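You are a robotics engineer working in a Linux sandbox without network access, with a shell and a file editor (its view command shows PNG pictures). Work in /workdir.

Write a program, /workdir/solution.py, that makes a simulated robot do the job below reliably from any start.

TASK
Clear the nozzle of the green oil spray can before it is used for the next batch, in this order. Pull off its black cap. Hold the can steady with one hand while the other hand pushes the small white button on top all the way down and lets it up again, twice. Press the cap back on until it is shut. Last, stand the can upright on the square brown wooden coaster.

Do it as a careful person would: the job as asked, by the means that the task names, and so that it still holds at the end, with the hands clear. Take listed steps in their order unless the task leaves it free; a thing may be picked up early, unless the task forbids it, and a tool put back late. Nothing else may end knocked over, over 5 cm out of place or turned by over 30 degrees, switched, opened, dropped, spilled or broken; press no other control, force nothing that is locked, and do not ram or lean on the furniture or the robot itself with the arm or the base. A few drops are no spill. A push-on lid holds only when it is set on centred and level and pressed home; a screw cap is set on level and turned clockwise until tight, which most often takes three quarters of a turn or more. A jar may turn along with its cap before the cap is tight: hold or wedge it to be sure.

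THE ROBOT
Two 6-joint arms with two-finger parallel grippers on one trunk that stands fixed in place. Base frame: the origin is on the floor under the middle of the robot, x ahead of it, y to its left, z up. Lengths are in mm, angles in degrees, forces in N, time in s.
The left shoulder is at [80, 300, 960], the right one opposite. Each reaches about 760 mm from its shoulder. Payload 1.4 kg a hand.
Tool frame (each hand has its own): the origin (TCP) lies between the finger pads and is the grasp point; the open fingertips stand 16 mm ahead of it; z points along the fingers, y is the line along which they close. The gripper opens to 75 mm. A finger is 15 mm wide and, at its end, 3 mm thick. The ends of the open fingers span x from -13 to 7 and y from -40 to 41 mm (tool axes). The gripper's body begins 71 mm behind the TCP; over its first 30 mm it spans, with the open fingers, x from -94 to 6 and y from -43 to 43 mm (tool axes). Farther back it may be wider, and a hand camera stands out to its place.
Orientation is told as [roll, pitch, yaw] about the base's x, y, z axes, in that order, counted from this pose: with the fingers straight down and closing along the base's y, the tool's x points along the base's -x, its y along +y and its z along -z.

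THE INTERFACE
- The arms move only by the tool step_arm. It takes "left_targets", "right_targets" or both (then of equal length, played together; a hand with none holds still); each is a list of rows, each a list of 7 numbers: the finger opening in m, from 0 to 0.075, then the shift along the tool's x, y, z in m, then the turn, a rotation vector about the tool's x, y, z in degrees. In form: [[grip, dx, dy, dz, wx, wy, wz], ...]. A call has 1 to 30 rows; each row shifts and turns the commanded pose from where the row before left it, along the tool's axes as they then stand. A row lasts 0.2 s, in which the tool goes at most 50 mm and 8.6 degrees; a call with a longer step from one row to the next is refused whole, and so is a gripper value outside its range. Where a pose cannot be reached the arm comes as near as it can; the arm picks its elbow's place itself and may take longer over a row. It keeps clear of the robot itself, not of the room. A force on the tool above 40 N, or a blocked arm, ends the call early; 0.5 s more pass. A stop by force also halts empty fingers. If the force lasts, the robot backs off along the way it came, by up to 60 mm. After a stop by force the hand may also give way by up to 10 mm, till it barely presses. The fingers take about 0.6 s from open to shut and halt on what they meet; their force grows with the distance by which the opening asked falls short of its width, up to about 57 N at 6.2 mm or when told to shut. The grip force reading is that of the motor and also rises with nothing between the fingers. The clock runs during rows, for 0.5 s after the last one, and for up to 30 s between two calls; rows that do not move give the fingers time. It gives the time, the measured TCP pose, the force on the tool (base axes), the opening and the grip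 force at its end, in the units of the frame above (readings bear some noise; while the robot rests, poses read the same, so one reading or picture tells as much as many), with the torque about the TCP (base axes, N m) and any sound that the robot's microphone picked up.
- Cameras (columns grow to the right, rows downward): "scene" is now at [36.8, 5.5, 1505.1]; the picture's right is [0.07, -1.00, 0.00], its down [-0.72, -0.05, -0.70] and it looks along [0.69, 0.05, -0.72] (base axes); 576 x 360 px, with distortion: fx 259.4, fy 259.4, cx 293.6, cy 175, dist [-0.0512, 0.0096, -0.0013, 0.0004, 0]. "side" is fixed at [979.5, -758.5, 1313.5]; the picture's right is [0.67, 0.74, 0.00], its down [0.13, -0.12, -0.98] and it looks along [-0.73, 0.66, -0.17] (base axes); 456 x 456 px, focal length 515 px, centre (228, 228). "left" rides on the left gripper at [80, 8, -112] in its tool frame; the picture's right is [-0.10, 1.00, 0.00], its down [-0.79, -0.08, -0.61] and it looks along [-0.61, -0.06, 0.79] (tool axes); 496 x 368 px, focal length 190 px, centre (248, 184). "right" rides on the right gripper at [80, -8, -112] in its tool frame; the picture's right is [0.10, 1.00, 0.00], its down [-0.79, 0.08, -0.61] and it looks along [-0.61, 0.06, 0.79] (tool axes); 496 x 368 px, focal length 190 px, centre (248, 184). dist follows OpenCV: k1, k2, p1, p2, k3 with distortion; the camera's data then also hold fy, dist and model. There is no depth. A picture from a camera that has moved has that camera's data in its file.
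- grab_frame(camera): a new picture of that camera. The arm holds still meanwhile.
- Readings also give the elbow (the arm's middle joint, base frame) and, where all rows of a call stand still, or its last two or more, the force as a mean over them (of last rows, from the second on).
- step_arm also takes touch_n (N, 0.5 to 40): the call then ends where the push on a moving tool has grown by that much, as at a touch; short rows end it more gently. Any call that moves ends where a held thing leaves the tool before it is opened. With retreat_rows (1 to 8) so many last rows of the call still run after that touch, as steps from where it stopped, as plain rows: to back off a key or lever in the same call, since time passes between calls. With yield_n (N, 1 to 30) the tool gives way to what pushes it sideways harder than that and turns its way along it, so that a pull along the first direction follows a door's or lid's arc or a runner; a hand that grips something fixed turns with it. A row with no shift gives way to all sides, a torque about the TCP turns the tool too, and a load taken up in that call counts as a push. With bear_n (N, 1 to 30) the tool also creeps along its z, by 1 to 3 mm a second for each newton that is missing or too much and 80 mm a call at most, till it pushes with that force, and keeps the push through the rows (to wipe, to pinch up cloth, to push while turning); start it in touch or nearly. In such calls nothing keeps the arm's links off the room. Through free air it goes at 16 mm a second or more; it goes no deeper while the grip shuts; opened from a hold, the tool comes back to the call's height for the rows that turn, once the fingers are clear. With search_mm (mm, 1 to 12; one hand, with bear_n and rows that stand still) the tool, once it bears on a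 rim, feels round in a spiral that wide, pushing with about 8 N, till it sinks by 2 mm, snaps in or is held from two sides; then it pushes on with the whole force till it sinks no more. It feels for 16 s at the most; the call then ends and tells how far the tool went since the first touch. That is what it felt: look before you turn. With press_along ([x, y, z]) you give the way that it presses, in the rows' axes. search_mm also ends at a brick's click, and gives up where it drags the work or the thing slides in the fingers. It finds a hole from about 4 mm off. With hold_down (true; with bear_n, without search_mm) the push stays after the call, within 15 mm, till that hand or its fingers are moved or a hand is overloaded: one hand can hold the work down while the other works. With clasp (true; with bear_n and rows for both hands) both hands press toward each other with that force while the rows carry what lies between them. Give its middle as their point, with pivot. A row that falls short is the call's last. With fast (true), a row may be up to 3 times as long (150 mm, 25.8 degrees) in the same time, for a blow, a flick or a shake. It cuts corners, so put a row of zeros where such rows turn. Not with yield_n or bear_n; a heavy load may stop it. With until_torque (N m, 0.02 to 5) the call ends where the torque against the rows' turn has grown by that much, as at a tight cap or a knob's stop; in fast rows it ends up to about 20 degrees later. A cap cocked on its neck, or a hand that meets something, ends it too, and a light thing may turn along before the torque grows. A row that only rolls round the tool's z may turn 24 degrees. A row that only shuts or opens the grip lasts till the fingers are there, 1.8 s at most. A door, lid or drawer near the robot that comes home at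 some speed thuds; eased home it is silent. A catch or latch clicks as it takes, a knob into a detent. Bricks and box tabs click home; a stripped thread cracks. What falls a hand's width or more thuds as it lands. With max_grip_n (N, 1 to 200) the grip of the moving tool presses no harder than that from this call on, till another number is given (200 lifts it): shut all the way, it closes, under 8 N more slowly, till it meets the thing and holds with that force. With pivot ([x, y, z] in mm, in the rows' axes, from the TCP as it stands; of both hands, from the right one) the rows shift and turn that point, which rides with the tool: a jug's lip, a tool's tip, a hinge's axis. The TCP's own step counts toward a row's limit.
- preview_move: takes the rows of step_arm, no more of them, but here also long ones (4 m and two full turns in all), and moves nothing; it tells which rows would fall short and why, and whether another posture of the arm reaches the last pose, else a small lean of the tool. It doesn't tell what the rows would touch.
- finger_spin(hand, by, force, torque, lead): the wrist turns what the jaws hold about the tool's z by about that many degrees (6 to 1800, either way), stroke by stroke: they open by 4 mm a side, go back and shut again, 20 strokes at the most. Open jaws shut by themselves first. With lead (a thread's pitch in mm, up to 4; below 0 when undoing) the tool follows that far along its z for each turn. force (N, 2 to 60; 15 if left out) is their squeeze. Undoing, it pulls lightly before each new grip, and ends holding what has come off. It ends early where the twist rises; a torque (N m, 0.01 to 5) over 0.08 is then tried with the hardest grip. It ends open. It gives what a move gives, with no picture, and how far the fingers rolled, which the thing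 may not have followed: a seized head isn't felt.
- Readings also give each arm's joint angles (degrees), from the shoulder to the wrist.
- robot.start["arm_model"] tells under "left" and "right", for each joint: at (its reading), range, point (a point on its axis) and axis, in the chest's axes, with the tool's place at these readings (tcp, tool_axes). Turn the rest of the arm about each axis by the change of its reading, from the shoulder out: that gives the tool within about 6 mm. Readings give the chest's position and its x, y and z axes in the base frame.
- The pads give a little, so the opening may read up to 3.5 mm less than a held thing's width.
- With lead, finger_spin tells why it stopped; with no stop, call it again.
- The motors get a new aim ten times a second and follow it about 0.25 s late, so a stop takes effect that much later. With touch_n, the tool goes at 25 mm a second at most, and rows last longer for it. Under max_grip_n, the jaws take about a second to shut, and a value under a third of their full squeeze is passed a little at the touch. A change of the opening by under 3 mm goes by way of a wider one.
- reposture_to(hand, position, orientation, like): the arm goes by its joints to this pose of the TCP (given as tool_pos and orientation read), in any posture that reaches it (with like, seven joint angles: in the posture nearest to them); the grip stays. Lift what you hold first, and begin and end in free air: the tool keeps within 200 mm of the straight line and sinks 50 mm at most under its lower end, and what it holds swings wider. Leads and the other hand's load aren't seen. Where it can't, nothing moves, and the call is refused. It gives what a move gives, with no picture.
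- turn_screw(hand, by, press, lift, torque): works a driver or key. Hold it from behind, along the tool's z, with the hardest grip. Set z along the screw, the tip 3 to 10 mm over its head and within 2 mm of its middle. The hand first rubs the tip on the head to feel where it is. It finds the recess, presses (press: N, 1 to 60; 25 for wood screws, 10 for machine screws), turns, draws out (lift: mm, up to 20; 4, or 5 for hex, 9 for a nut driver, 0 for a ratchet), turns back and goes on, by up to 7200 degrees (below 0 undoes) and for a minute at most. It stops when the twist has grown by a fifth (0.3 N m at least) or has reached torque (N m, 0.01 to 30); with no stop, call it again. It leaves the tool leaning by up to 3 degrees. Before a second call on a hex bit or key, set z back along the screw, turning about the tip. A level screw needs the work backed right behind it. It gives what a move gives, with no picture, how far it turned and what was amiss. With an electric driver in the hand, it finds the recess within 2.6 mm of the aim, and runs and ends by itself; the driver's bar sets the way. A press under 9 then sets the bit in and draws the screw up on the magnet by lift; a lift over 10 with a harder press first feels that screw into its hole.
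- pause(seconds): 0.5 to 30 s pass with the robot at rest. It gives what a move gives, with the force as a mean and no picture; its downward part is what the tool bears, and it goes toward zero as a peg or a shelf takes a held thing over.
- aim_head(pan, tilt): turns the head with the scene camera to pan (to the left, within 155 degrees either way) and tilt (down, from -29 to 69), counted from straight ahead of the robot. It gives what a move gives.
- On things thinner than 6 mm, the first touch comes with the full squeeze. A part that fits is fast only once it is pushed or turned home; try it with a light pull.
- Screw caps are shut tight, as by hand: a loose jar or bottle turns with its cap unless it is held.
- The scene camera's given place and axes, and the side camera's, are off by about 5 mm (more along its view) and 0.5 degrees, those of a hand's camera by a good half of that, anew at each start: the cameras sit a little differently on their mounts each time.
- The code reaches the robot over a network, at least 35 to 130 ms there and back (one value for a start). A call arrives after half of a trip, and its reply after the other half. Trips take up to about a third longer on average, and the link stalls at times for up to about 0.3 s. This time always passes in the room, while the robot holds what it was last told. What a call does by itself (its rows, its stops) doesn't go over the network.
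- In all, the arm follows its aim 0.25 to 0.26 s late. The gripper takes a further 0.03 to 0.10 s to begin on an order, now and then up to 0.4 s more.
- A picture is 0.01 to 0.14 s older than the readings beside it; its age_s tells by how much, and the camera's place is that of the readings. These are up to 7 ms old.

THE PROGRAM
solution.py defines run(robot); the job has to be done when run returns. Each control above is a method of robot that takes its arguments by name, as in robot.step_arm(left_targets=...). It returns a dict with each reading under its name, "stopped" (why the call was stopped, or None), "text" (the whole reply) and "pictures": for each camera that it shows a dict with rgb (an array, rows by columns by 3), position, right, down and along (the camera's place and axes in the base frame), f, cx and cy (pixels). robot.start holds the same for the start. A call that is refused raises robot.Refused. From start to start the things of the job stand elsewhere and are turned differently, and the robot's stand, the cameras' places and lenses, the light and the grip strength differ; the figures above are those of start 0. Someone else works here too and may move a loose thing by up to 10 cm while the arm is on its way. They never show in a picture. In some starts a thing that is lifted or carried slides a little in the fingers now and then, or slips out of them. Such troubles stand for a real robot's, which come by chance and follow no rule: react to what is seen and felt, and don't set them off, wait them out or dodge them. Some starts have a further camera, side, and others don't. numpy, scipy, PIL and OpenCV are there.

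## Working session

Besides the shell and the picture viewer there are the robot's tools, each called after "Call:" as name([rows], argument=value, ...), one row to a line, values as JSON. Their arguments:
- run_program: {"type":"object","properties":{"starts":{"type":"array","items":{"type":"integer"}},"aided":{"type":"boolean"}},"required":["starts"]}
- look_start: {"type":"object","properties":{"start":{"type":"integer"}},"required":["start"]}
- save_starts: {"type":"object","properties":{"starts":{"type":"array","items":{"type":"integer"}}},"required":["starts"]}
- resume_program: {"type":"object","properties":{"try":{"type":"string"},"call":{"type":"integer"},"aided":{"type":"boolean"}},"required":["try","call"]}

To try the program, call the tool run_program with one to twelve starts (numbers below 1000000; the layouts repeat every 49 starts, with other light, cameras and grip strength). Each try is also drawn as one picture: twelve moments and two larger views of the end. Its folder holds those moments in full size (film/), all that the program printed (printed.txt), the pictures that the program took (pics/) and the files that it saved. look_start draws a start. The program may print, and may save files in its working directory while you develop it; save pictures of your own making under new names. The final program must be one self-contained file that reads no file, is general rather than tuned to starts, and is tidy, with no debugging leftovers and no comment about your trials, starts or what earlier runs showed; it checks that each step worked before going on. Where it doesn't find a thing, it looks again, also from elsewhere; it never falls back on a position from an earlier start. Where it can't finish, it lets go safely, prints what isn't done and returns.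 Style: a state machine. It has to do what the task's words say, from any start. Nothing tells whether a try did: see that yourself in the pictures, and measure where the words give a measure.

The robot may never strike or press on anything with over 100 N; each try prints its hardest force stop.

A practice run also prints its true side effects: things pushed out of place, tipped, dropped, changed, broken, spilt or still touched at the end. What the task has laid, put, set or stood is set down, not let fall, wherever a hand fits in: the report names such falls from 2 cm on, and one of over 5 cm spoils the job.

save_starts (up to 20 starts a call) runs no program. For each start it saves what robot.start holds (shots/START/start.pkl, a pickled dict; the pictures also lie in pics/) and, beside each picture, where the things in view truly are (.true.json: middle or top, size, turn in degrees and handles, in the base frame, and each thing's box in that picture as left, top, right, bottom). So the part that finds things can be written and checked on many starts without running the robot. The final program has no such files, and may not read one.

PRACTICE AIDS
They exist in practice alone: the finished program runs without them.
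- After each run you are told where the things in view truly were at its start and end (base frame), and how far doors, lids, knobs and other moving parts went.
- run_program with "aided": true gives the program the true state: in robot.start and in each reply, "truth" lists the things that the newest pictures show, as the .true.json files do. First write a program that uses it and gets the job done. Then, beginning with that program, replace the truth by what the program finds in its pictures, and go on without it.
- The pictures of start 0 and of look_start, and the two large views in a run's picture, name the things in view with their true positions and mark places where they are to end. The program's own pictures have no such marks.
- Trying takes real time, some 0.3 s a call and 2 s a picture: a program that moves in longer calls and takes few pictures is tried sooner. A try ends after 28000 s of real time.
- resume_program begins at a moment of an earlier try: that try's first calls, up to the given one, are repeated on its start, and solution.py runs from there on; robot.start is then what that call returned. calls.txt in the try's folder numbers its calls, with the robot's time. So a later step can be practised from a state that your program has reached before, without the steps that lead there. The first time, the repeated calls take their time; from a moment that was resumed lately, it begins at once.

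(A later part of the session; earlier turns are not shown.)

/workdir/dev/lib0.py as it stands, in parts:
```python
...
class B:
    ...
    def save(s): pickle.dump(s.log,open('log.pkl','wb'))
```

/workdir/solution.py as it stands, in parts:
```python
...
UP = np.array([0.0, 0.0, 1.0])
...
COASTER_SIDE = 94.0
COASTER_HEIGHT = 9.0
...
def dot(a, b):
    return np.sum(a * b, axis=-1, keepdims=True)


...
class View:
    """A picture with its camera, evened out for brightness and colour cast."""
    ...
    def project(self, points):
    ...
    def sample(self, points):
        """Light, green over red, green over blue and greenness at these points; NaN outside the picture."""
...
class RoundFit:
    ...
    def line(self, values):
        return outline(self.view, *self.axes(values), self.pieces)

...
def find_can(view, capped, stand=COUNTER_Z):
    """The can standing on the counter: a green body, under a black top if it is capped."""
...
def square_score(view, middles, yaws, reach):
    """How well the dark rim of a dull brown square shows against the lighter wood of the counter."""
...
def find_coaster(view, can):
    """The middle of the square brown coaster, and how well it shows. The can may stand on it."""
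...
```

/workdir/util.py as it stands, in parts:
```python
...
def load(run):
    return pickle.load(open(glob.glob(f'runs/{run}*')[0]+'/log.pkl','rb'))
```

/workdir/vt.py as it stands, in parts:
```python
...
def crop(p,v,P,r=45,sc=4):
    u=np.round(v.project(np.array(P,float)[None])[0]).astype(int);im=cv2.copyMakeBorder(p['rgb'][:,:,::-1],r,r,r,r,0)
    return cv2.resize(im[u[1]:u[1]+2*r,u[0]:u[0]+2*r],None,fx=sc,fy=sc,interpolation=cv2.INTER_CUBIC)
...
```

Call:
run_program(starts=[548,549,550,551,552,553,554,555,556,557,558,559])

```text
start 548: the program ran to its end; ended at 271 s after 208 calls; force stops 0; side effects: none; picture: runs/062_start548/film.png
truly, at the start (base frame, mm): oil spray can middle [673.0, 70.0, 1016.0], turned -31.0 degrees; wooden coaster middle [546.0, -200.0, 944.0], turned 68.0 degrees; right baking cupboard door middle [518.0, -346.0, 525.0], turned to 0.0 degrees (shut 0.0, open 108.0)
truly, at the end (base frame, mm): oil spray can middle [535.0, -201.0, 1025.0], turned -30.0 degrees; wooden coaster middle [546.0, -200.0, 944.0], turned 68.0 degrees; spray can cap middle [535.0, -201.0, 1113.0], turned -32.0 degrees
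truly, parts that move: right baking cupboard door turns from 0 (shut) to 108 (open) degrees: 0 at the start, 0 to 0 on the way, 0 at the end; spray button slides from 0 (shut) to 3 (open) mm: -0 at the start, -0 to 2.7 on the way, -0 at the end
Done.

start 549: the program ran to its end; ended at 248 s after 205 calls; force stops 0; side effects: none; picture: runs/062_start549/film.png
truly, at the start (base frame, mm): oil spray can middle [592.0, -116.0, 1016.0], turned -8.0 degrees; wooden coaster middle [474.0, -108.0, 944.0], turned -161.0 degrees
truly, at the end (base frame, mm): oil spray can middle [465.0, -108.0, 1025.0], turned 29.0 degrees; wooden coaster middle [474.0, -108.0, 944.0], turned -161.0 degrees; spray can cap middle [465.0, -108.0, 1113.0], turned 27.0 degrees; measuring jug middle [715.0, -540.0, 1012.0], turned -70.0 degrees
truly, parts that move: kitchen scale tare button slides from 0 (shut) to 2 (open) mm: -0 at the start, -0 to -0 on the way, -0 at the end; spray button slides from 0 (shut) to 3 (open) mm: -0 at the start, -0 to 3 on the way, -0 at the end; top drawer slides from 0 (shut) to 615 (open) mm: 0 at the start, 0 to 0 on the way, 0 at the end
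Done.

start 550: the program ran to its end; ended at 247 s after 206 calls; force stops 0; side effects: none; picture: runs/062_start550/film.png
truly, at the start (base frame, mm): oil spray can middle [472.0, 54.0, 1016.0], turned 133.0 degrees; wooden coaster middle [515.0, -220.0, 944.0], turned -48.0 degrees; spray can cap middle [472.0, 54.0, 1104.0], turned 133.0 degrees
truly, at the end (base frame, mm): oil spray can middle [505.0, -211.0, 1025.0], turned 147.0 degrees; wooden coaster middle [515.0, -220.0, 944.0], turned -48.0 degrees; spray can cap middle [505.0, -211.0, 1113.0], turned 146.0 degrees
truly, parts that move: spray button slides from 0 (shut) to 3 (open) mm: -0 at the start, -0 to 2.5 on the way, -0 at the end; top drawer slides from 0 (shut) to 615 (open) mm: 0 at the start, 0 to 0 on the way, 0 at the end
Done.

start 551: the program ran to its end; ended at 264 s after 221 calls; force stops 0; side effects: none; picture: runs/062_start551/film.png
truly, at the start (base frame, mm): oil spray can middle [536.0, 198.0, 1016.0], turned -110.0 degrees; wooden coaster middle [562.0, -228.0, 944.0], turned -69.0 degrees; spray can cap middle [536.0, 198.0, 1104.0], turned -110.0 degrees; right baking cupboard door middle [518.0, -346.0, 525.0], turned to 0.0 degrees (shut 0.0, open 108.0)
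truly, at the end (base frame, mm): oil spray can middle [562.0, -222.0, 1025.0], turned -96.0 degrees; wooden coaster middle [562.0, -228.0, 944.0], turned -69.0 degrees; spray can cap middle [562.0, -222.0, 1113.0], turned -95.0 degrees
truly, parts that move: right baking cupboard door turns from 0 (shut) to 108 (open) degrees: 0 at the start, 0 to 0 on the way, 0 at the end; spray button slides from 0 (shut) to 3 (open) mm: -0 at the start, -0 to 2.7 on the way, -0 at the end
Done.

start 552: the program ran to its end; ended at 266 s after 205 calls; force stops 0; side effects: none; picture: runs/062_start552/film.png
truly, at the start (base frame, mm): oil spray can middle [580.0, 110.0, 1016.0], turned -25.0 degrees; wooden coaster middle [592.0, -111.0, 944.0], turned 166.0 degrees; spray can cap middle [580.0, 110.0, 1104.0], turned -25.0 degrees; right baking cupboard door middle [518.0, -446.0, 525.0], turned to 0.0 degrees (shut 0.0, open 108.0)
truly, at the end (base frame, mm): oil spray can middle [598.0, -113.0, 1025.0], turned -8.0 degrees; wooden coaster middle [593.0, -111.0, 944.0], turned 166.0 degrees; spray can cap middle [598.0, -113.0, 1113.0], turned -11.0 degrees
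truly, parts that move: right baking cupboard door turns from 0 (shut) to 108 (open) degrees: 0 at the start, 0 to 0 on the way, 0 at the end; spray button slides from 0 (shut) to 3 (open) mm: -0 at the start, -0 to 2.8 on the way, -0 at the end; top drawer slides from 0 (shut) to 615 (open) mm: 0 at the start, 0 to 0 on the way, 0 at the end
Done.

start 553: the program ran to its end; ended at 263 s after 221 calls; force stops 0; side effects: none; picture: runs/062_start553/film.png
truly, at the start (base frame, mm): oil spray can middle [463.0, -78.0, 1016.0], turned 51.0 degrees; wooden coaster middle [430.0, -198.0, 944.0], turned -8.0 degrees; spray can cap middle [463.0, -78.0, 1104.0], turned 51.0 degrees
truly, at the end (base frame, mm): oil spray can middle [429.0, -201.0, 1025.0], turned 76.0 degrees; wooden coaster middle [430.0, -198.0, 944.0], turned -8.0 degrees; spray can cap middle [429.0, -201.0, 1113.0], turned 66.0 degrees; measuring jug middle [715.0, -540.0, 1012.0], turned -70.0 degrees
truly, parts that move: spray button slides from 0 (shut) to 3 (open) mm: -0 at the start, -0 to 2.6 on the way, -0 at the end; top drawer slides from 0 (shut) to 615 (open) mm: 0 at the start, 0 to 0 on the way, 0 at the end
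Done.

start 554: the program ran to its end; ended at 258 s after 218 calls; force stops 0; side effects: none; picture: runs/062_start554/film.png
truly, at the start (base frame, mm): oil spray can middle [518.0, 116.0, 1016.0], turned 172.0 degrees; wooden coaster middle [484.0, -122.0, 944.0], turned -9.0 degrees; spray can cap middle [518.0, 116.0, 1104.0], turned 172.0 degrees; right baking cupboard door middle [468.0, -446.0, 525.0], turned to 0.0 degrees (shut 0.0, open 108.0)
truly, at the end (base frame, mm): oil spray can middle [491.0, -126.0, 1025.0], turned -179.0 degrees; wooden coaster middle [484.0, -122.0, 944.0], turned -10.0 degrees; spray can cap middle [491.0, -126.0, 1113.0], turned -176.0 degrees
truly, parts that move: right baking cupboard door turns from 0 (shut) to 108 (open) degrees: 0 at the start, 0 to 0 on the way, 0 at the end; spray button slides from 0 (shut) to 3 (open) mm: -0 at the start, -0 to 3 on the way, -0 at the end; top drawer slides from 0 (shut) to 615 (open) mm: 0 at the start, 0 to 0 on the way, 0 at the end
Done.

start 555: the program ran to its end; ended at 274 s after 224 calls; force stops 0; side effects: none; picture: runs/062_start555/film.png
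truly, at the start (base frame, mm): oil spray can middle [492.0, 29.0, 1016.0], turned 98.0 degrees; wooden coaster middle [539.0, -251.0, 944.0], turned -5.0 degrees; spray can cap middle [492.0, 29.0, 1104.0], turned 98.0 degrees; right baking cupboard door middle [468.0, -446.0, 525.0], turned to 0.0 degrees (shut 0.0, open 108.0)
truly, at the end (base frame, mm): oil spray can middle [532.0, -246.0, 1025.0], turned 115.0 degrees; wooden coaster middle [539.0, -251.0, 944.0], turned -5.0 degrees; spray can cap middle [532.0, -246.0, 1113.0], turned 108.0 degrees
truly, parts that move: right baking cupboard door turns from 0 (shut) to 108 (open) degrees: 0 at the start, 0 to 0 on the way, 0 at the end; spray button slides from 0 (shut) to 3 (open) mm: -0 at the start, -0 to 3 on the way, -0 at the end; top drawer slides from 0 (shut) to 615 (open) mm: 0 at the start, 0 to 0 on the way, 0 at the end
Done.

start 556: the program ran to its end; ended at 250 s after 204 calls; force stops 0; side effects: none; picture: runs/062_start556/film.png
truly, at the start (base frame, mm): oil spray can middle [425.0, 105.0, 1016.0], turned 81.0 degrees; wooden coaster middle [583.0, -131.0, 944.0], turned 93.0 degrees; spray can cap middle [425.0, 105.0, 1104.0], turned 81.0 degrees
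truly, at the end (base frame, mm): oil spray can middle [577.0, -132.0, 1025.0], turned 82.0 degrees; wooden coaster middle [583.0, -131.0, 944.0], turned 93.0 degrees; spray can cap middle [577.0, -132.0, 1113.0], turned 86.0 degrees; measuring jug middle [715.0, -490.0, 1012.0], turned -70.0 degrees
truly, parts that move: spray button slides from 0 (shut) to 3 (open) mm: -0 at the start, -0 to 3 on the way, -0 at the end; top drawer slides from 0 (shut) to 615 (open) mm: 0 at the start, 0 to 0 on the way, 0 at the end; kitchen scale tare button slides from 0 (shut) to 2 (open) mm: -0 at the start, -0 to -0 on the way, -0 at the end
Done.

start 557: the program ran to its end; ended at 252 s after 216 calls; force stops 0; side effects: none; picture: runs/062_start557/film.png
truly, at the start (base frame, mm): oil spray can middle [602.0, -7.0, 1016.0], turned -102.0 degrees; wooden coaster middle [613.0, -122.0, 944.0], turned -57.0 degrees; right baking cupboard door middle [518.0, -346.0, 525.0], turned to 0.0 degrees (shut 0.0, open 108.0)
truly, at the end (base frame, mm): oil spray can middle [614.0, -121.0, 1025.0], turned -74.0 degrees; wooden coaster middle [613.0, -122.0, 944.0], turned -57.0 degrees; spray can cap middle [614.0, -121.0, 1113.0], turned -78.0 degrees
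truly, parts that move: right baking cupboard door turns from 0 (shut) to 108 (open) degrees: 0 at the start, 0 to 0 on the way, 0 at the end; spray button slides from 0 (shut) to 3 (open) mm: -0 at the start, -0 to 3 on the way, -0 at the end; kitchen scale tare button slides from 0 (shut) to 2 (open) mm: -0 at the start, -0 to -0 on the way, -0 at the end
Done.

start 558: the program ran to its end; ended at 272 s after 211 calls; force stops 0; side effects: none; picture: runs/062_start558/film.png
truly, at the start (base frame, mm): oil spray can middle [563.0, 194.0, 1016.0], turned -82.0 degrees; wooden coaster middle [476.0, -182.0, 944.0], turned -11.0 degrees; spray can cap middle [563.0, 194.0, 1104.0], turned -82.0 degrees
truly, at the end (base frame, mm): oil spray can middle [469.0, -178.0, 1025.0], turned -55.0 degrees; wooden coaster middle [476.0, -182.0, 944.0], turned -11.0 degrees; spray can cap middle [469.0, -178.0, 1113.0], turned -51.0 degrees; measuring jug middle [715.0, -440.0, 1012.0], turned -70.0 degrees
truly, parts that move: kitchen scale tare button slides from 0 (shut) to 2 (open) mm: -0 at the start, -0 to -0 on the way, -0 at the end; spray button slides from 0 (shut) to 3 (open) mm: -0 at the start, -0 to 2.4 on the way, -0 at the end
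Done.

start 559: the program ran to its end; ended at 269 s after 210 calls; force stops 0; side effects: none; picture: runs/062_start559/film.png
truly, at the start (base frame, mm): oil spray can middle [636.0, 211.0, 1016.0], turned 9.0 degrees; wooden coaster middle [535.0, -186.0, 944.0], turned 12.0 degrees; spray can cap middle [636.0, 211.0, 1104.0], turned 9.0 degrees; right baking cupboard door middle [518.0, -346.0, 525.0], turned to 0.0 degrees (shut 0.0, open 108.0)
truly, at the end (base frame, mm): oil spray can middle [531.0, -190.0, 1025.0], turned 9.0 degrees; wooden coaster middle [535.0, -186.0, 944.0], turned 11.0 degrees; spray can cap middle [531.0, -190.0, 1113.0], turned 4.0 degrees
truly, parts that move: right baking cupboard door turns from 0 (shut) to 108 (open) degrees: 0 at the start, 0 to 0 on the way, 0 at the end; spray button slides from 0 (shut) to 3 (open) mm: -0 at the start, -0 to 2.7 on the way, -0 at the end
Done.
```

Call:
run_program(starts=[560,561,562,563,564,565,566,567,568,569,570,571])

```text
start 560: the program ran to its end; ended at 286 s after 225 calls; force stops 0; side effects: none; picture: runs/063_start560/film.png
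truly, at the start (base frame, mm): oil spray can middle [615.0, 145.0, 1016.0], turned 96.0 degrees; wooden coaster middle [631.0, -333.0, 944.0], turned 73.0 degrees; spray can cap middle [615.0, 145.0, 1104.0], turned 96.0 degrees; right baking cupboard door middle [518.0, -446.0, 525.0], turned to 0.0 degrees (shut 0.0, open 108.0)
truly, at the end (base frame, mm): oil spray can middle [638.0, -331.0, 1025.0], turned 127.0 degrees; wooden coaster middle [631.0, -333.0, 944.0], turned 73.0 degrees; spray can cap middle [638.0, -331.0, 1113.0], turned 124.0 degrees
truly, parts that move: right baking cupboard door turns from 0 (shut) to 108 (open) degrees: 0 at the start, 0 to 0 on the way, 0 at the end; top drawer slides from 0 (shut) to 615 (open) mm: 0 at the start, 0 to 0 on the way, 0 at the end; spray button slides from 0 (shut) to 3 (open) mm: -0 at the start, -0 to 3 on the way, -0 at the end; kettle switch turns from 0 (shut) to 14 (open) degrees: 0 at the start, 0 to 0 on the way, 0 at the end
Done.

start 561: the program ran to its end; ended at 214 s after 173 calls; force stops 0; side effects: none; picture: runs/063_start561/film.png
truly, at the start (base frame, mm): oil spray can middle [512.0, 77.0, 1016.0], turned -171.0 degrees; wooden coaster middle [584.0, -84.0, 944.0], turned 56.0 degrees; spray can cap middle [512.0, 77.0, 1104.0], turned -171.0 degrees; right baking cupboard door middle [518.0, -346.0, 525.0], turned to 0.0 degrees (shut 0.0, open 108.0)
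truly, at the end (base frame, mm): oil spray can middle [584.0, -80.0, 1025.0], turned -165.0 degrees; wooden coaster middle [584.0, -85.0, 944.0], turned 57.0 degrees; spray can cap middle [584.0, -80.0, 1113.0], turned -165.0 degrees
truly, parts that move: right baking cupboard door turns from 0 (shut) to 108 (open) degrees: 0 at the start, 0 to 0 on the way, 0 at the end; spray button slides from 0 (shut) to 3 (open) mm: -0 at the start, -0 to 2.2 on the way, -0 at the end
Done.

start 562: the program ran to its end; ended at 275 s after 226 calls; force stops 0; side effects: none; picture: runs/063_start562/film.png
truly, at the start (base frame, mm): oil spray can middle [583.0, 157.0, 1016.0], turned 167.0 degrees; wooden coaster middle [534.0, -133.0, 944.0], turned 87.0 degrees; spray can cap middle [583.0, 157.0, 1104.0], turned 167.0 degrees; sponge middle [650.0, -525.0, 926.0]
truly, at the end (base frame, mm): oil spray can middle [534.0, -129.0, 1025.0], turned -159.0 degrees; wooden coaster middle [534.0, -133.0, 944.0], turned 87.0 degrees; spray can cap middle [534.0, -129.0, 1113.0], turned -160.0 degrees; measuring jug middle [715.0, -340.0, 1012.0], turned -70.0 degrees; sponge middle [650.0, -525.0, 926.0]
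truly, parts that move: kitchen scale tare button slides from 0 (shut) to 2 (open) mm: -0 at the start, -0 to -0 on the way, -0 at the end; spray button slides from 0 (shut) to 3 (open) mm: -0 at the start, -0 to 2.9 on the way, -0 at the end
Done.

start 563: the program ran to its end; ended at 255 s after 213 calls; force stops 0; side effects: none; picture: runs/063_start563/film.png
truly, at the start (base frame, mm): oil spray can middle [609.0, 57.0, 1016.0], turned 15.0 degrees; wooden coaster middle [643.0, -84.0, 944.0], turned -179.0 degrees; spray can cap middle [609.0, 57.0, 1104.0], turned 15.0 degrees; right baking cupboard door middle [568.0, -396.0, 525.0], turned to 0.0 degrees (shut 0.0, open 108.0)
truly, at the end (base frame, mm): oil spray can middle [639.0, -79.0, 1025.0], turned 37.0 degrees; wooden coaster middle [643.0, -84.0, 944.0], turned -179.0 degrees; spray can cap middle [639.0, -79.0, 1113.0], turned 31.0 degrees
truly, parts that move: right baking cupboard door turns from 0 (shut) to 108 (open) degrees: 0 at the start, 0 to 0 on the way, 0 at the end; spray button slides from 0 (shut) to 3 (open) mm: -0 at the start, -0 to 2.2 on the way, -0 at the end
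Done.

start 564: the program ran to its end; ended at 326 s after 263 calls; force stops 0; side effects: none; picture: runs/063_start564/film.png
truly, at the start (base frame, mm): oil spray can middle [553.0, -64.0, 1016.0], turned -51.0 degrees; wooden coaster middle [482.0, -274.0, 944.0], turned -151.0 degrees
truly, at the end (base frame, mm): oil spray can middle [481.0, -275.0, 1025.0], turned -25.0 degrees; wooden coaster middle [483.0, -274.0, 944.0], turned -151.0 degrees; spray can cap middle [481.0, -275.0, 1113.0], turned -24.0 degrees
truly, parts that move: kitchen scale tare button slides from 0 (shut) to 2 (open) mm: -0 at the start, -0 to -0 on the way, -0 at the end; spray button slides from 0 (shut) to 3 (open) mm: -0 at the start, -0 to 3 on the way, -0 at the end; top drawer slides from 0 (shut) to 615 (open) mm: 0 at the start, 0 to 0 on the way, 0 at the end
Done.

start 565: the program ran to its end; ended at 265 s after 222 calls; force stops 0; side effects: none; picture: runs/063_start565/film.png
truly, at the start (base frame, mm): oil spray can middle [550.0, 129.0, 1016.0], turned -161.0 degrees; wooden coaster middle [517.0, -108.0, 944.0], turned 80.0 degrees; spray can cap middle [550.0, 129.0, 1104.0], turned -161.0 degrees; right baking cupboard door middle [468.0, -396.0, 525.0], turned to 0.0 degrees (shut 0.0, open 108.0)
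truly, at the end (base frame, mm): oil spray can middle [516.0, -112.0, 1025.0], turned -146.0 degrees; spray button middle [516.0, -112.0, 1110.0], slid to -0.0 (shut 0.0, open 3.0); wooden coaster middle [517.0, -108.0, 944.0], turned 80.0 degrees; spray can cap middle [516.0, -112.0, 1113.0], turned -146.0 degrees
truly, parts that move: right baking cupboard door turns from 0 (shut) to 108 (open) degrees: 0 at the start, 0 to 0 on the way, 0 at the end; spray button slides from 0 (shut) to 3 (open) mm: -0 at the start, -0 to 2.3 on the way, -0 at the end
Done.

start 566: the program ran to its end; ended at 261 s after 220 calls; force stops 0; side effects: none; picture: runs/063_start566/film.png
truly, at the start (base frame, mm): oil spray can middle [474.0, -1.0, 1016.0], turned 162.0 degrees; wooden coaster middle [455.0, -262.0, 944.0], turned 132.0 degrees
truly, at the end (base frame, mm): oil spray can middle [459.0, -269.0, 1025.0], turned 176.0 degrees; wooden coaster middle [456.0, -261.0, 944.0], turned 132.0 degrees; spray can cap middle [459.0, -269.0, 1113.0], turned 174.0 degrees
truly, parts that move: spray button slides from 0 (shut) to 3 (open) mm: -0 at the start, -0 to 3 on the way, -0 at the end; top drawer slides from 0 (shut) to 615 (open) mm: 0 at the start, 0 to 0 on the way, 0 at the end
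Done.

start 567: the program ran to its end; ended at 286 s after 231 calls; force stops 0; side effects: none; picture: runs/063_start567/film.png
truly, at the start (base frame, mm): oil spray can middle [445.0, -5.0, 1016.0], turned -178.0 degrees; wooden coaster middle [572.0, -274.0, 944.0], turned -129.0 degrees; spray can cap middle [445.0, -5.0, 1104.0], turned -178.0 degrees
truly, at the end (base frame, mm): oil spray can middle [576.0, -276.0, 1025.0], turned -166.0 degrees; wooden coaster middle [573.0, -274.0, 944.0], turned -129.0 degrees; spray can cap middle [576.0, -276.0, 1113.0], turned -167.0 degrees; measuring jug middle [715.0, -490.0, 1012.0], turned -70.0 degrees
truly, parts that move: spray button slides from 0 (shut) to 3 (open) mm: -0 at the start, -0 to 2.6 on the way, -0 at the end; top drawer slides from 0 (shut) to 615 (open) mm: 0 at the start, 0 to 0 on the way, 0 at the end; kitchen scale tare button slides from 0 (shut) to 2 (open) mm: -0 at the start, -0 to -0 on the way, -0 at the end; kettle switch turns from 0 (shut) to 14 (open) degrees: 0 at the start, 0 to 0 on the way, 0 at the end; electric kettle lid turns from 0 (shut) to 82 (open) degrees: -0 at the start, -0 to -0 on the way, -0 at the end
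Done.

start 568: the program ran to its end; ended at 252 s after 203 calls; force stops 0; side effects: none; picture: runs/063_start568/film.png
truly, at the start (base frame, mm): oil spray can middle [583.0, 142.0, 1016.0], turned -60.0 degrees; wooden coaster middle [579.0, -54.0, 944.0], turned -86.0 degrees; spray can cap middle [583.0, 142.0, 1104.0], turned -60.0 degrees; right baking cupboard door middle [518.0, -346.0, 525.0], turned to 0.0 degrees (shut 0.0, open 108.0)
truly, at the end (base frame, mm): oil spray can middle [579.0, -50.0, 1025.0], turned -45.0 degrees; wooden coaster middle [579.0, -54.0, 944.0], turned -86.0 degrees; spray can cap middle [579.0, -50.0, 1113.0], turned -48.0 degrees
truly, parts that move: right baking cupboard door turns from 0 (shut) to 108 (open) degrees: 0 at the start, 0 to 0 on the way, 0 at the end; spray button slides from 0 (shut) to 3 (open) mm: -0 at the start, -0 to 2.5 on the way, -0 at the end
Done.

start 569: the program ran to its end; ended at 264 s after 198 calls; force stops 0; side effects: none; picture: runs/063_start569/film.png
truly, at the start (base frame, mm): oil spray can middle [569.0, 119.0, 1016.0], turned -16.0 degrees; wooden coaster middle [495.0, -93.0, 944.0], turned -98.0 degrees; spray can cap middle [569.0, 119.0, 1104.0], turned -16.0 degrees; right baking cupboard door middle [468.0, -396.0, 525.0], turned to 0.0 degrees (shut 0.0, open 108.0)
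truly, at the end (base frame, mm): oil spray can middle [486.0, -91.0, 1025.0], turned 0.0 degrees; wooden coaster middle [495.0, -93.0, 944.0], turned -98.0 degrees; spray can cap middle [486.0, -91.0, 1113.0], turned -2.0 degrees
truly, parts that move: right baking cupboard door turns from 0 (shut) to 108 (open) degrees: 0 at the start, 0 to 0 on the way, 0 at the end; spray button slides from 0 (shut) to 3 (open) mm: -0 at the start, -0 to 2.5 on the way, -0 at the end; top drawer slides from 0 (shut) to 615 (open) mm: 0 at the start, 0 to 0 on the way, 0 at the end
Done.

start 570: the program ran to its end; ended at 566 s after 506 calls; force stops 0; side effects: none; picture: runs/063_start570/film.png
truly, at the start (base frame, mm): oil spray can middle [570.0, 26.0, 1016.0], turned -20.0 degrees; wooden coaster middle [459.0, -311.0, 944.0], turned 115.0 degrees
truly, at the end (base frame, mm): oil spray can middle [505.0, -327.0, 1025.0], turned -13.0 degrees; wooden coaster middle [467.0, -312.0, 944.0], turned 115.0 degrees; spray can cap middle [505.0, -327.0, 1113.0], turned -12.0 degrees
truly, parts that move: kitchen scale tare button slides from 0 (shut) to 2 (open) mm: -0 at the start, -0 to -0 on the way, -0 at the end; spray button slides from 0 (shut) to 3 (open) mm: -0 at the start, -0 to 2.6 on the way, -0 at the end; top drawer slides from 0 (shut) to 615 (open) mm: 0 at the start, 0 to 0 on the way, 0 at the end; kettle switch turns from 0 (shut) to 14 (open) degrees: 0 at the start, 0 to 0 on the way, 0 at the end
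Setback: the coaster is no longer where it was
Setback: the coaster is no longer where it was
Setback: the coaster is no longer where it was
Setback: the coaster is no longer where it was
Setback: the coaster is no longer where it was
Setback: the coaster is no longer where it was
Setback: the coaster is no longer where it was
Not done: standing the can on the coaster

start 571: the program ran to its end; ended at 317 s after 262 calls; force stops 0; side effects: none; picture: runs/063_start571/film.png
truly, at the start (base frame, mm): oil spray can middle [550.0, -139.0, 1016.0], turned 25.0 degrees; wooden coaster middle [584.0, -301.0, 944.0], turned 78.0 degrees; spray can cap middle [550.0, -139.0, 1104.0], turned 25.0 degrees; right baking cupboard door middle [468.0, -446.0, 525.0], turned to 0.0 degrees (shut 0.0, open 108.0)
truly, at the end (base frame, mm): oil spray can middle [586.0, -298.0, 1025.0], turned 77.0 degrees; wooden coaster middle [584.0, -301.0, 944.0], turned 78.0 degrees; spray can cap middle [586.0, -298.0, 1113.0], turned 78.0 degrees
truly, parts that move: right baking cupboard door turns from 0 (shut) to 108 (open) degrees: 0 at the start, 0 to 0 on the way, 0 at the end; spray button slides from 0 (shut) to 3 (open) mm: -0 at the start, -0 to 3 on the way, -0 at the end; top drawer slides from 0 (shut) to 615 (open) mm: 0 at the start, 0 to 0 on the way, 0 at the end; kitchen scale tare button slides from 0 (shut) to 2 (open) mm: -0 at the start, -0 to -0 on the way, -0 at the end; kettle switch turns from 0 (shut) to 14 (open) degrees: 0 at the start, 0 to 0 on the way, 0 at the end
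Done.
```

```bash
cd /workdir && cat > t52.py <<'E'
import json,sys,glob,numpy as np
from PIL import Image,ImageDraw
exec(open('solution.py').read())
np.set_printoptions(precision=0,suppress=True,linewidth=200)
def pic(f):
    p=json.load(open(f[:-4]+'.json'));p['rgb']=np.array(Image.open(f).convert('RGB'));return p
fs=sorted(glob.glob('runs/063_start570/pics/*_scene.png'))[1:]
W=Image.new('RGB',(400*4,300*((len(fs)+3)//4)))
for i,f in enumerate(fs):
    p=pic(f);v=View(p);c,q=find_coaster(v,np.array([459,-311,940.]));b,bq=find_can(v,False)
    print(f[-13:],c,round(q,2),b.foot,round(bq,2))
    u=v.project(np.array([459,-270,980.]));x0,y0=int(u[0])-100,int(u[1])-75
    im=Image.fromarray(p['rgb']).crop((x0,y0,x0+200,y0+150)).resize((400,300),Image.BICUBIC);d=ImageDraw.Draw(im)
    w=(v.project(c+9*UP)-[x0,y0])*2;d.ellipse((w[0]-3,w[1]-3,w[0]+3,w[1]+3),fill='red');d.text((4,4),f[-13:],fill='yellow')
    W.paste(im,(400*(i%4),300*(i//4)))
W.save('v/570.png')
E
python t52.py
```

```text
005_scene.png [ 462. -319.  940.] 0.23 [574.  26. 940.] 0.54
145_scene.png [314. 296. 940.] 0.14 [414.  97. 940.] 0.36
189_scene.png [ 461. -317.  940.] 0.25 [409.  95. 940.] 0.57
236_scene.png [ 459. -319.  940.] 0.2 [ 476. -324.  940.] 0.37
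247_scene.png [ 462. -317.  940.] 0.21 [ 488. -340.  940.] 0.64
249_scene.png [ 457. -317.  940.] 0.19 [ 486. -338.  940.] 0.62
251_scene.png [ 464. -319.  940.] 0.24 [ 491. -344.  940.] 0.65
273_scene.png [ 419. -350.  940.] 0.25 [ 444. -300.  940.] 0.33
288_scene.png [ 463. -318.  940.] 0.21 [ 489. -341.  940.] 0.62
290_scene.png [ 459. -317.  940.] 0.19 [ 488. -336.  940.] 0.62
292_scene.png [ 465. -319.  940.] 0.25 [ 493. -344.  940.] 0.65
320_scene.png [ 427. -352.  940.] 0.28 [ 452. -304.  940.] 0.33
333_scene.png [ 461. -319.  940.] 0.21 [ 490. -336.  940.] 0.63
335_scene.png [ 458. -317.  940.] 0.18 [ 488. -334.  940.] 0.61
337_scene.png [ 465. -319.  940.] 0.24 [ 492. -339.  940.] 0.64
362_scene.png [ 429. -359.  940.] 0.27 [ 446. -302.  940.] 0.34
376_scene.png [ 466. -318.  940.] 0.19 [ 496. -338.  940.] 0.63
378_scene.png [ 461. -318.  940.] 0.17 [ 494. -334.  940.] 0.61
380_scene.png [ 467. -319.  940.] 0.24 [ 498. -340.  940.] 0.64
404_scene.png [ 433. -362.  940.] 0.27 [ 450. -306.  940.] 0.35
418_scene.png [ 466. -318.  940.] 0.2 [ 503. -340.  940.] 0.63
420_scene.png [ 462. -318.  940.] 0.19 [ 501. -336.  940.] 0.62
422_scene.png [ 468. -319.  940.] 0.23 [ 506. -342.  940.] 0.64
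448_scene.png [ 429. -357.  940.] 0.26 [ 481. -320.  940.] 0.41
462_scene.png [ 468. -318.  940.] 0.19 [ 510. -338.  940.] 0.62
464_scene.png [ 463. -318.  940.] 0.19 [ 508. -334.  940.] 0.61
466_scene.png [ 469. -319.  940.] 0.23 [ 513. -342.  940.] 0.63
489_scene.png [ 431. -355.  940.] 0.27 [ 451. -301.  940.] 0.31
504_scene.png [ 469. -319.  940.] 0.2 [ 517. -340.  940.] 0.62
506_scene.png [ 464. -318.  940.] 0.17 [ 514. -336.  940.] 0.62
508_scene.png [ 470. -320.  940.] 0.23 [ 520. -343.  940.] 0.64
531_scene.png [ 427. -357.  940.] 0.24 [ 454. -304.  940.] 0.34
```

View /workdir/v/570.png

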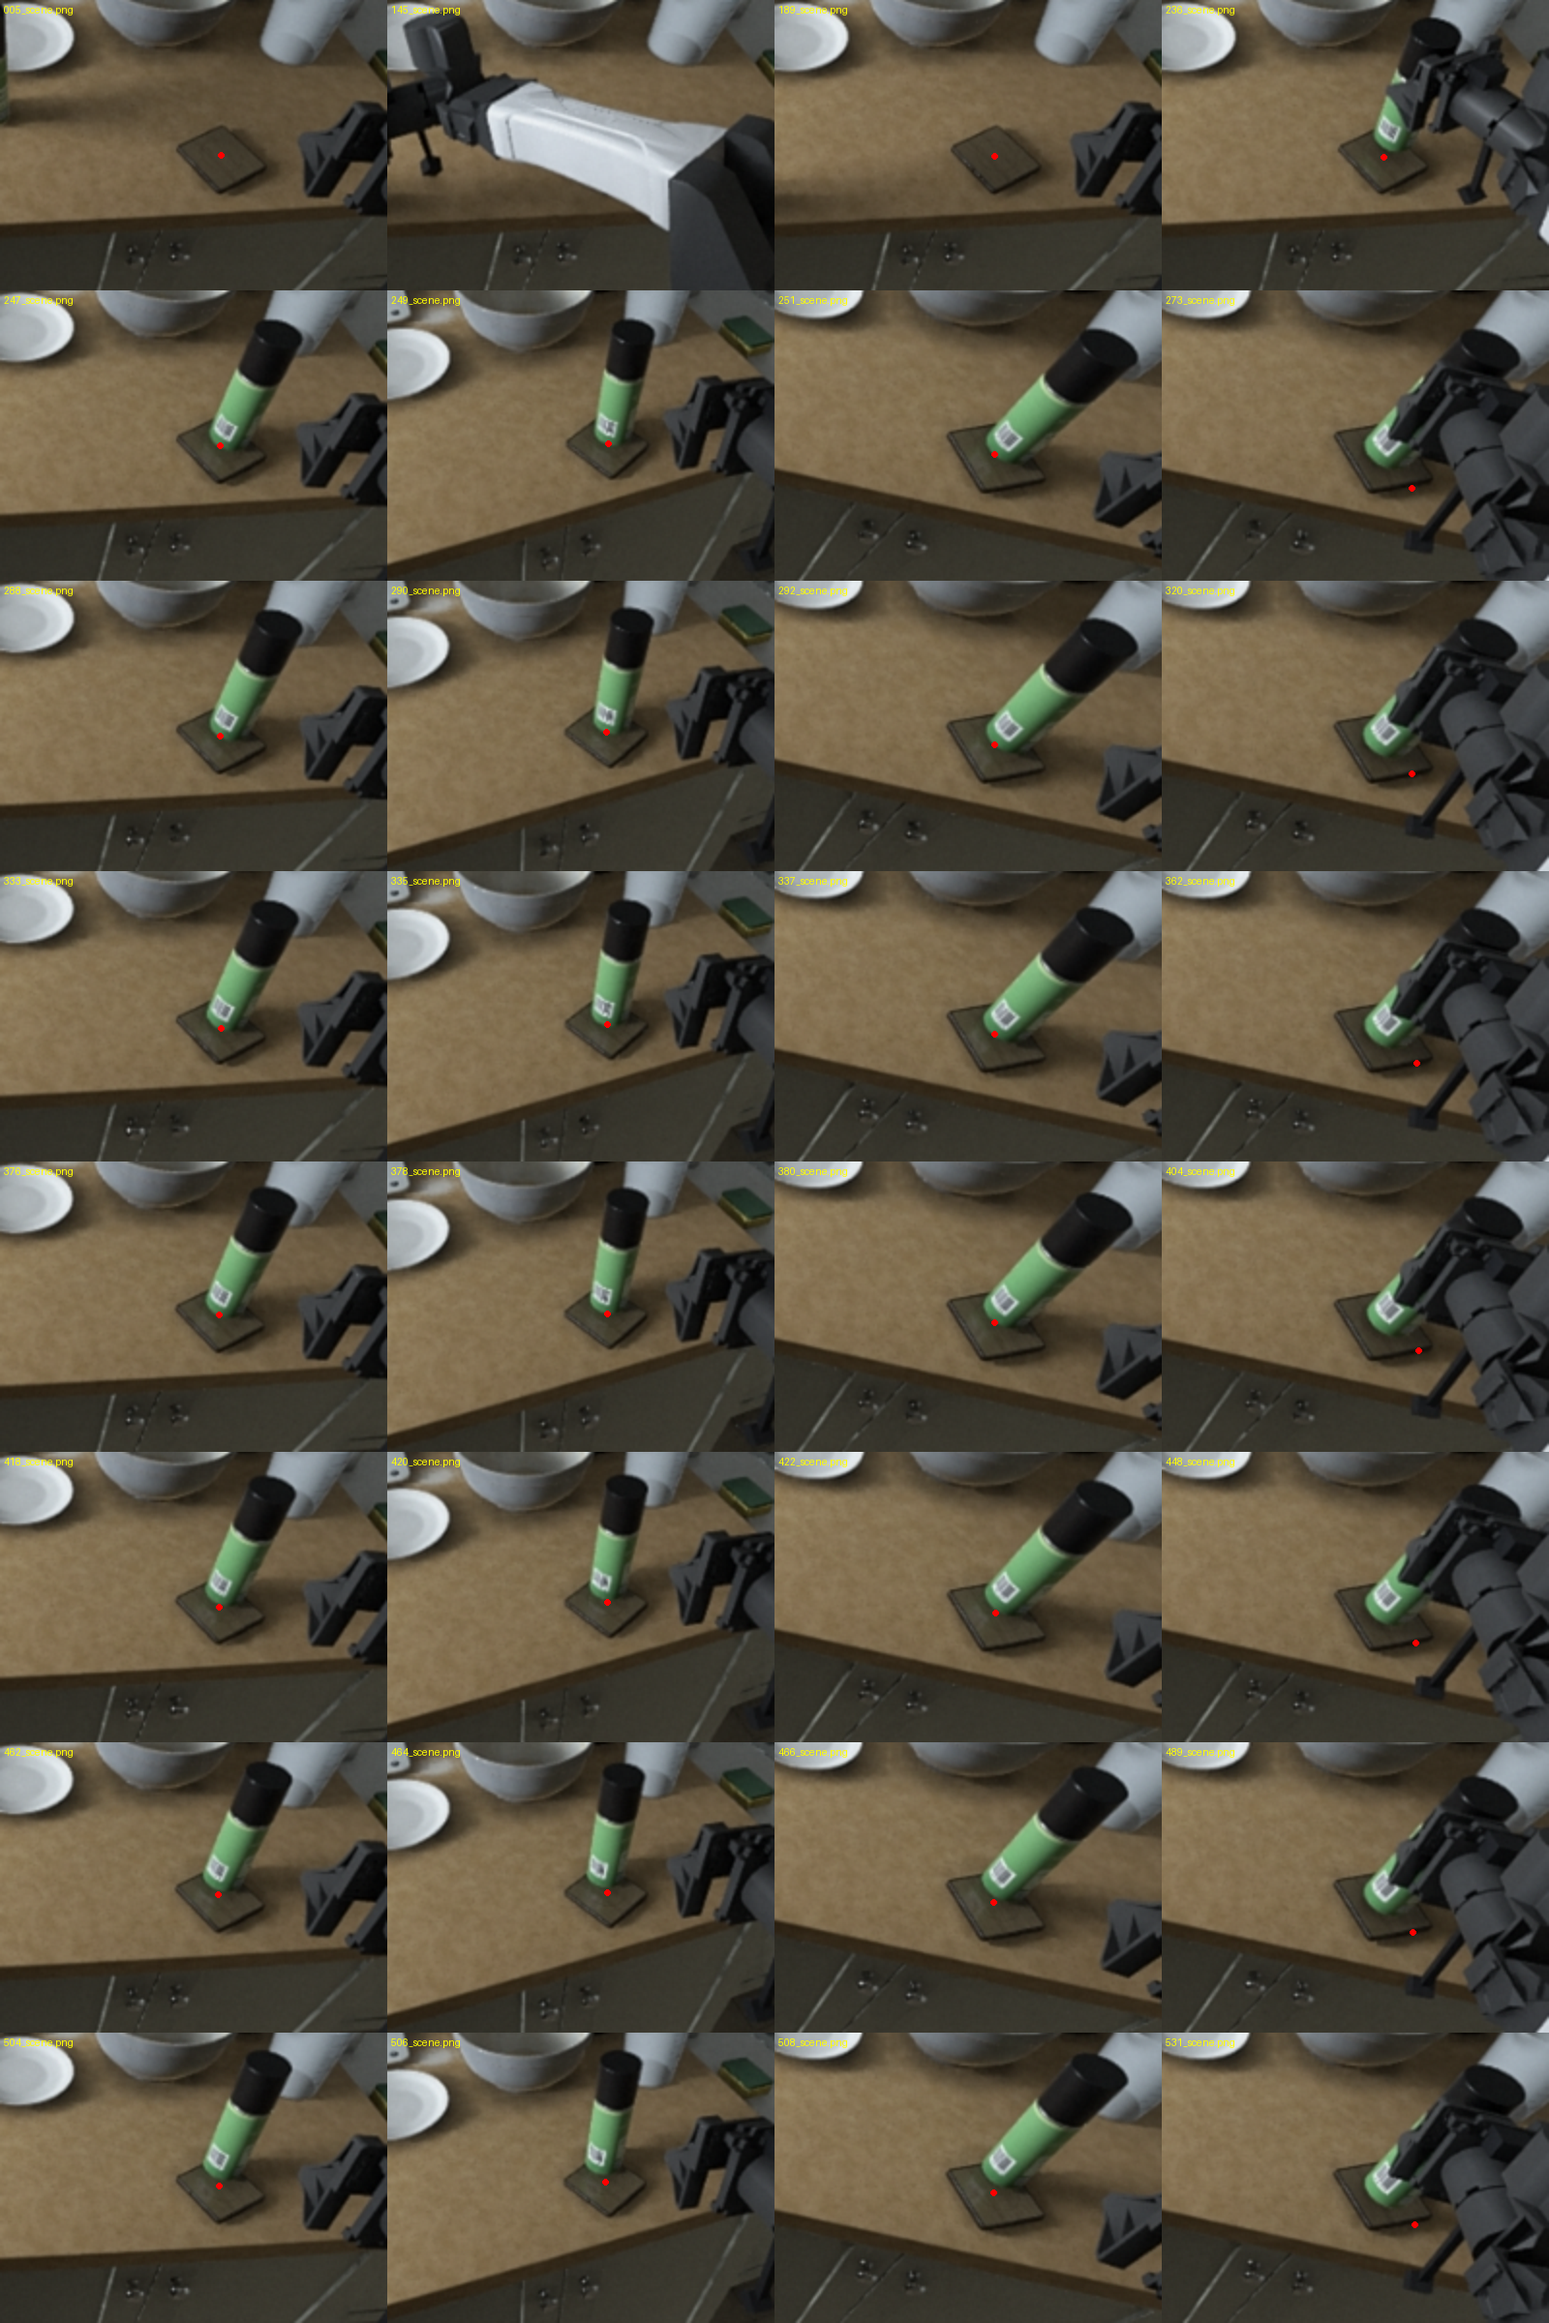

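```bash
cd /workdir && cat > t53.py <<'E'
import json,sys,glob,pickle,numpy as np
from PIL import Image
from multiprocessing import Pool
exec(open('solution.py').read())
np.set_printoptions(precision=2,suppress=True,linewidth=200)
def pic(f):
    p=json.load(open(f[:-4]+'.json'));p['rgb']=np.array(Image.open(f).convert('RGB'));return p
def parts(view,middle,yaw,reach=4):
    angles=np.radians(np.array([yaw])[:,None]+[0,90,180,270]);middles=middle[None]
    out=np.dstack([np.cos(angles),np.sin(angles),0*angles])[:,:,None]
    rim=middles[:,None,None]+out*COASTER_SIDE/2+np.cross(UP,out)*np.linspace(-38,38,9)[:,None]
    facing=dot(out,view.origin-rim)>0;top=rim+UP*COASTER_HEIGHT
    around=view.sample(np.where(facing,rim,top)+reach*out);line=view.sample(np.where(facing,(rim+top)/2,top)-(reach-3)*out);face=view.sample(top-(reach+5)*out)
    return [np.median(x) for x in (around[0]-line[0],around[0]-face[0],face[0]-line[0],face[2]-face[1],around[2]-around[1],face[3],around[0])]
def job(f):
    v=View(pic(f));c,q=find_coaster(v,np.array([0,0,940.]))
    yaws=np.arange(0,90,1.);y=yaws[square_score(v,np.tile(c,(90,1)),yaws,4).argmax()]
    return [int(f.split('start')[1].split('/')[0]),*c[:2],q,*parts(v,c,y)]
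if __name__=='__main__':
    fs={}
    for d in sorted(glob.glob('runs/0[3-6]*')):
        g=sorted(glob.glob(d+'/pics/00[3-9]_scene.png'))
        if g: fs[d.split('start')[1]]=g[0]
    pickle.dump(list(fs.values()),open('v/first_scenes.pkl','wb'))
    A=np.array(Pool(2).map(job,list(fs.values())));np.save('v/t53.npy',A)
    print(len(A),'start x y q | around-line around-face face-line brownface brownaround green light');print(A[np.argsort(A[:,3])[:14]]);print(np.percentile(A[:,3:],[0,5,50,95,100],axis=0))
E
time timeout 560 python t53.py
```

```text
118 start x y q | around-line around-face face-line brownface brownaround green light
[[ 570.    462.   -318.7     0.23    0.34    0.16    0.18    0.41    0.52    0.      4.49]
 [ 307.    598.   -114.      0.36    0.26    0.33    0.14    0.46    0.52    0.      4.54]
 [ 410.    615.3  -120.6     0.39    0.35    0.26    0.05    0.46    0.52    0.      4.31]
 [ 516.    527.3  -114.7     0.4     0.3     0.2     0.23    0.38    0.51    0.      4.51]
 [ 536.    389.3  -222.      0.4     0.35    0.12    0.2     0.38    0.5     0.      4.38]
 [ 530.    542.   -258.7     0.4     0.36    0.25    0.21    0.41    0.49    0.      4.36]
 [ 323.    567.3   -50.      0.41    0.29    0.28    0.14    0.43    0.5     0.      4.57]
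 [ 567.    561.3  -261.3     0.41    0.33    0.24    0.17    0.41    0.52    0.      4.59]
 [ 515.    480.7  -276.7     0.42    0.39    0.13    0.22    0.42    0.54    0.      4.43]
 [ 507.    571.3  -136.7     0.42    0.32    0.28    0.08    0.43    0.51    0.      4.66]
 [ 529.    631.3  -130.      0.44    0.44    0.39    0.08    0.46    0.52    0.      4.67]
 [ 562.    544.   -136.7     0.45    0.38    0.21    0.19    0.43    0.5     0.      4.45]
 [ 512.    590.7   -90.7     0.46    0.34    0.22    0.13    0.46    0.52    0.      4.64]
 [ 539.    506.   -196.6     0.47    0.5     0.19    0.28    0.43    0.56    0.      4.34]]
[[0.23 0.26 0.12 0.05 0.33 0.46 0.   4.31]
 [0.41 0.34 0.16 0.14 0.34 0.48 0.   4.47]
 [0.58 0.46 0.22 0.26 0.41 0.5  0.   4.63]
 [0.69 0.6  0.31 0.39 0.46 0.55 0.   4.74]
 [0.72 0.7  0.39 0.43 0.48 0.59 0.   4.82]]
real	0m14.312s
user	0m18.633s
sys	0m3.811s
```

```bash
cd /workdir && cat > t54.py <<'E'
exec(open('t53.py').read().split("if __name__")[0])
from PIL import ImageDraw
f='runs/063_start570/pics/005_scene.png';p=pic(f);view=View(p);c,q=find_coaster(view,np.array([0,0,940.]))
yaws=np.arange(0,90,1.);yaw=yaws[square_score(view,np.tile(c,(90,1)),yaws,4).argmax()];reach=4
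angles=np.radians(np.array([yaw])[:,None]+[0,90,180,270]);middles=c[None]
out=np.dstack([np.cos(angles),np.sin(angles),0*angles])[:,:,None]
rim=middles[:,None,None]+out*COASTER_SIDE/2+np.cross(UP,out)*np.linspace(-38,38,9)[:,None]
facing=dot(out,view.origin-rim)>0;top=rim+UP*COASTER_HEIGHT
print(c,yaw,q,facing[0,:,0,0])
for k in range(4):
    print(k,np.array([view.sample(top[0,k]+d*out[0,k])[0].mean() for d in range(-16,18,2)]))
u=view.project(c);x0,y0=int(u[0])-35,int(u[1])-30
im=Image.fromarray(np.clip(p['rgb']*1.8,0,255).astype(np.uint8)).crop((x0,y0,x0+70,y0+60)).resize((840,720),Image.NEAREST);d=ImageDraw.Draw(im)
for P in top.reshape(-1,3):
    w=(view.project(P)+.5-[x0,y0])*12;d.ellipse((w[0]-2,w[1]-2,w[0]+2,w[1]+2),fill='red')
im.save('v/570b.png')
for side in (86,90,94,98,102):
    COASTER_SIDE=side;print(side,find_coaster(view,np.array([0,0,940.])))
E
python t54.py
```

```text
[ 462.  -318.7  940. ] 25.0 0.23258273303508759 [False  True  True False]
0 [4.32 4.32 4.33 4.33 4.32 4.3  4.25 4.21 4.27 4.4  4.53 4.61 4.64 4.64 4.64 4.64 4.64]
1 [4.38 4.38 4.39 4.38 4.37 4.34 4.3  4.27 4.27 4.27 4.29 4.39 4.52 4.62 4.69 4.71 4.73]
2 [4.35 4.35 4.35 4.36 4.34 4.28 4.12 3.85 3.63 3.62 3.8  3.97 4.06 4.12 4.18 4.26 4.36]
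3 [4.32 4.32 4.32 4.32 4.31 4.28 4.22 4.16 4.12 4.13 4.18 4.23 4.26 4.29 4.31 4.35 4.38]
86 (array([ 464. , -313.3,  940. ]), 0.2000439167022705)
90 (array([ 462. , -315.3,  940. ]), 0.21797582507133484)
94 (array([ 462. , -318.7,  940. ]), 0.23258273303508759)
98 (array([ 460., -322.,  940.]), 0.254765123128891)
102 (array([ 461.4, -323.3,  940. ]), 0.2535715401172638)
```

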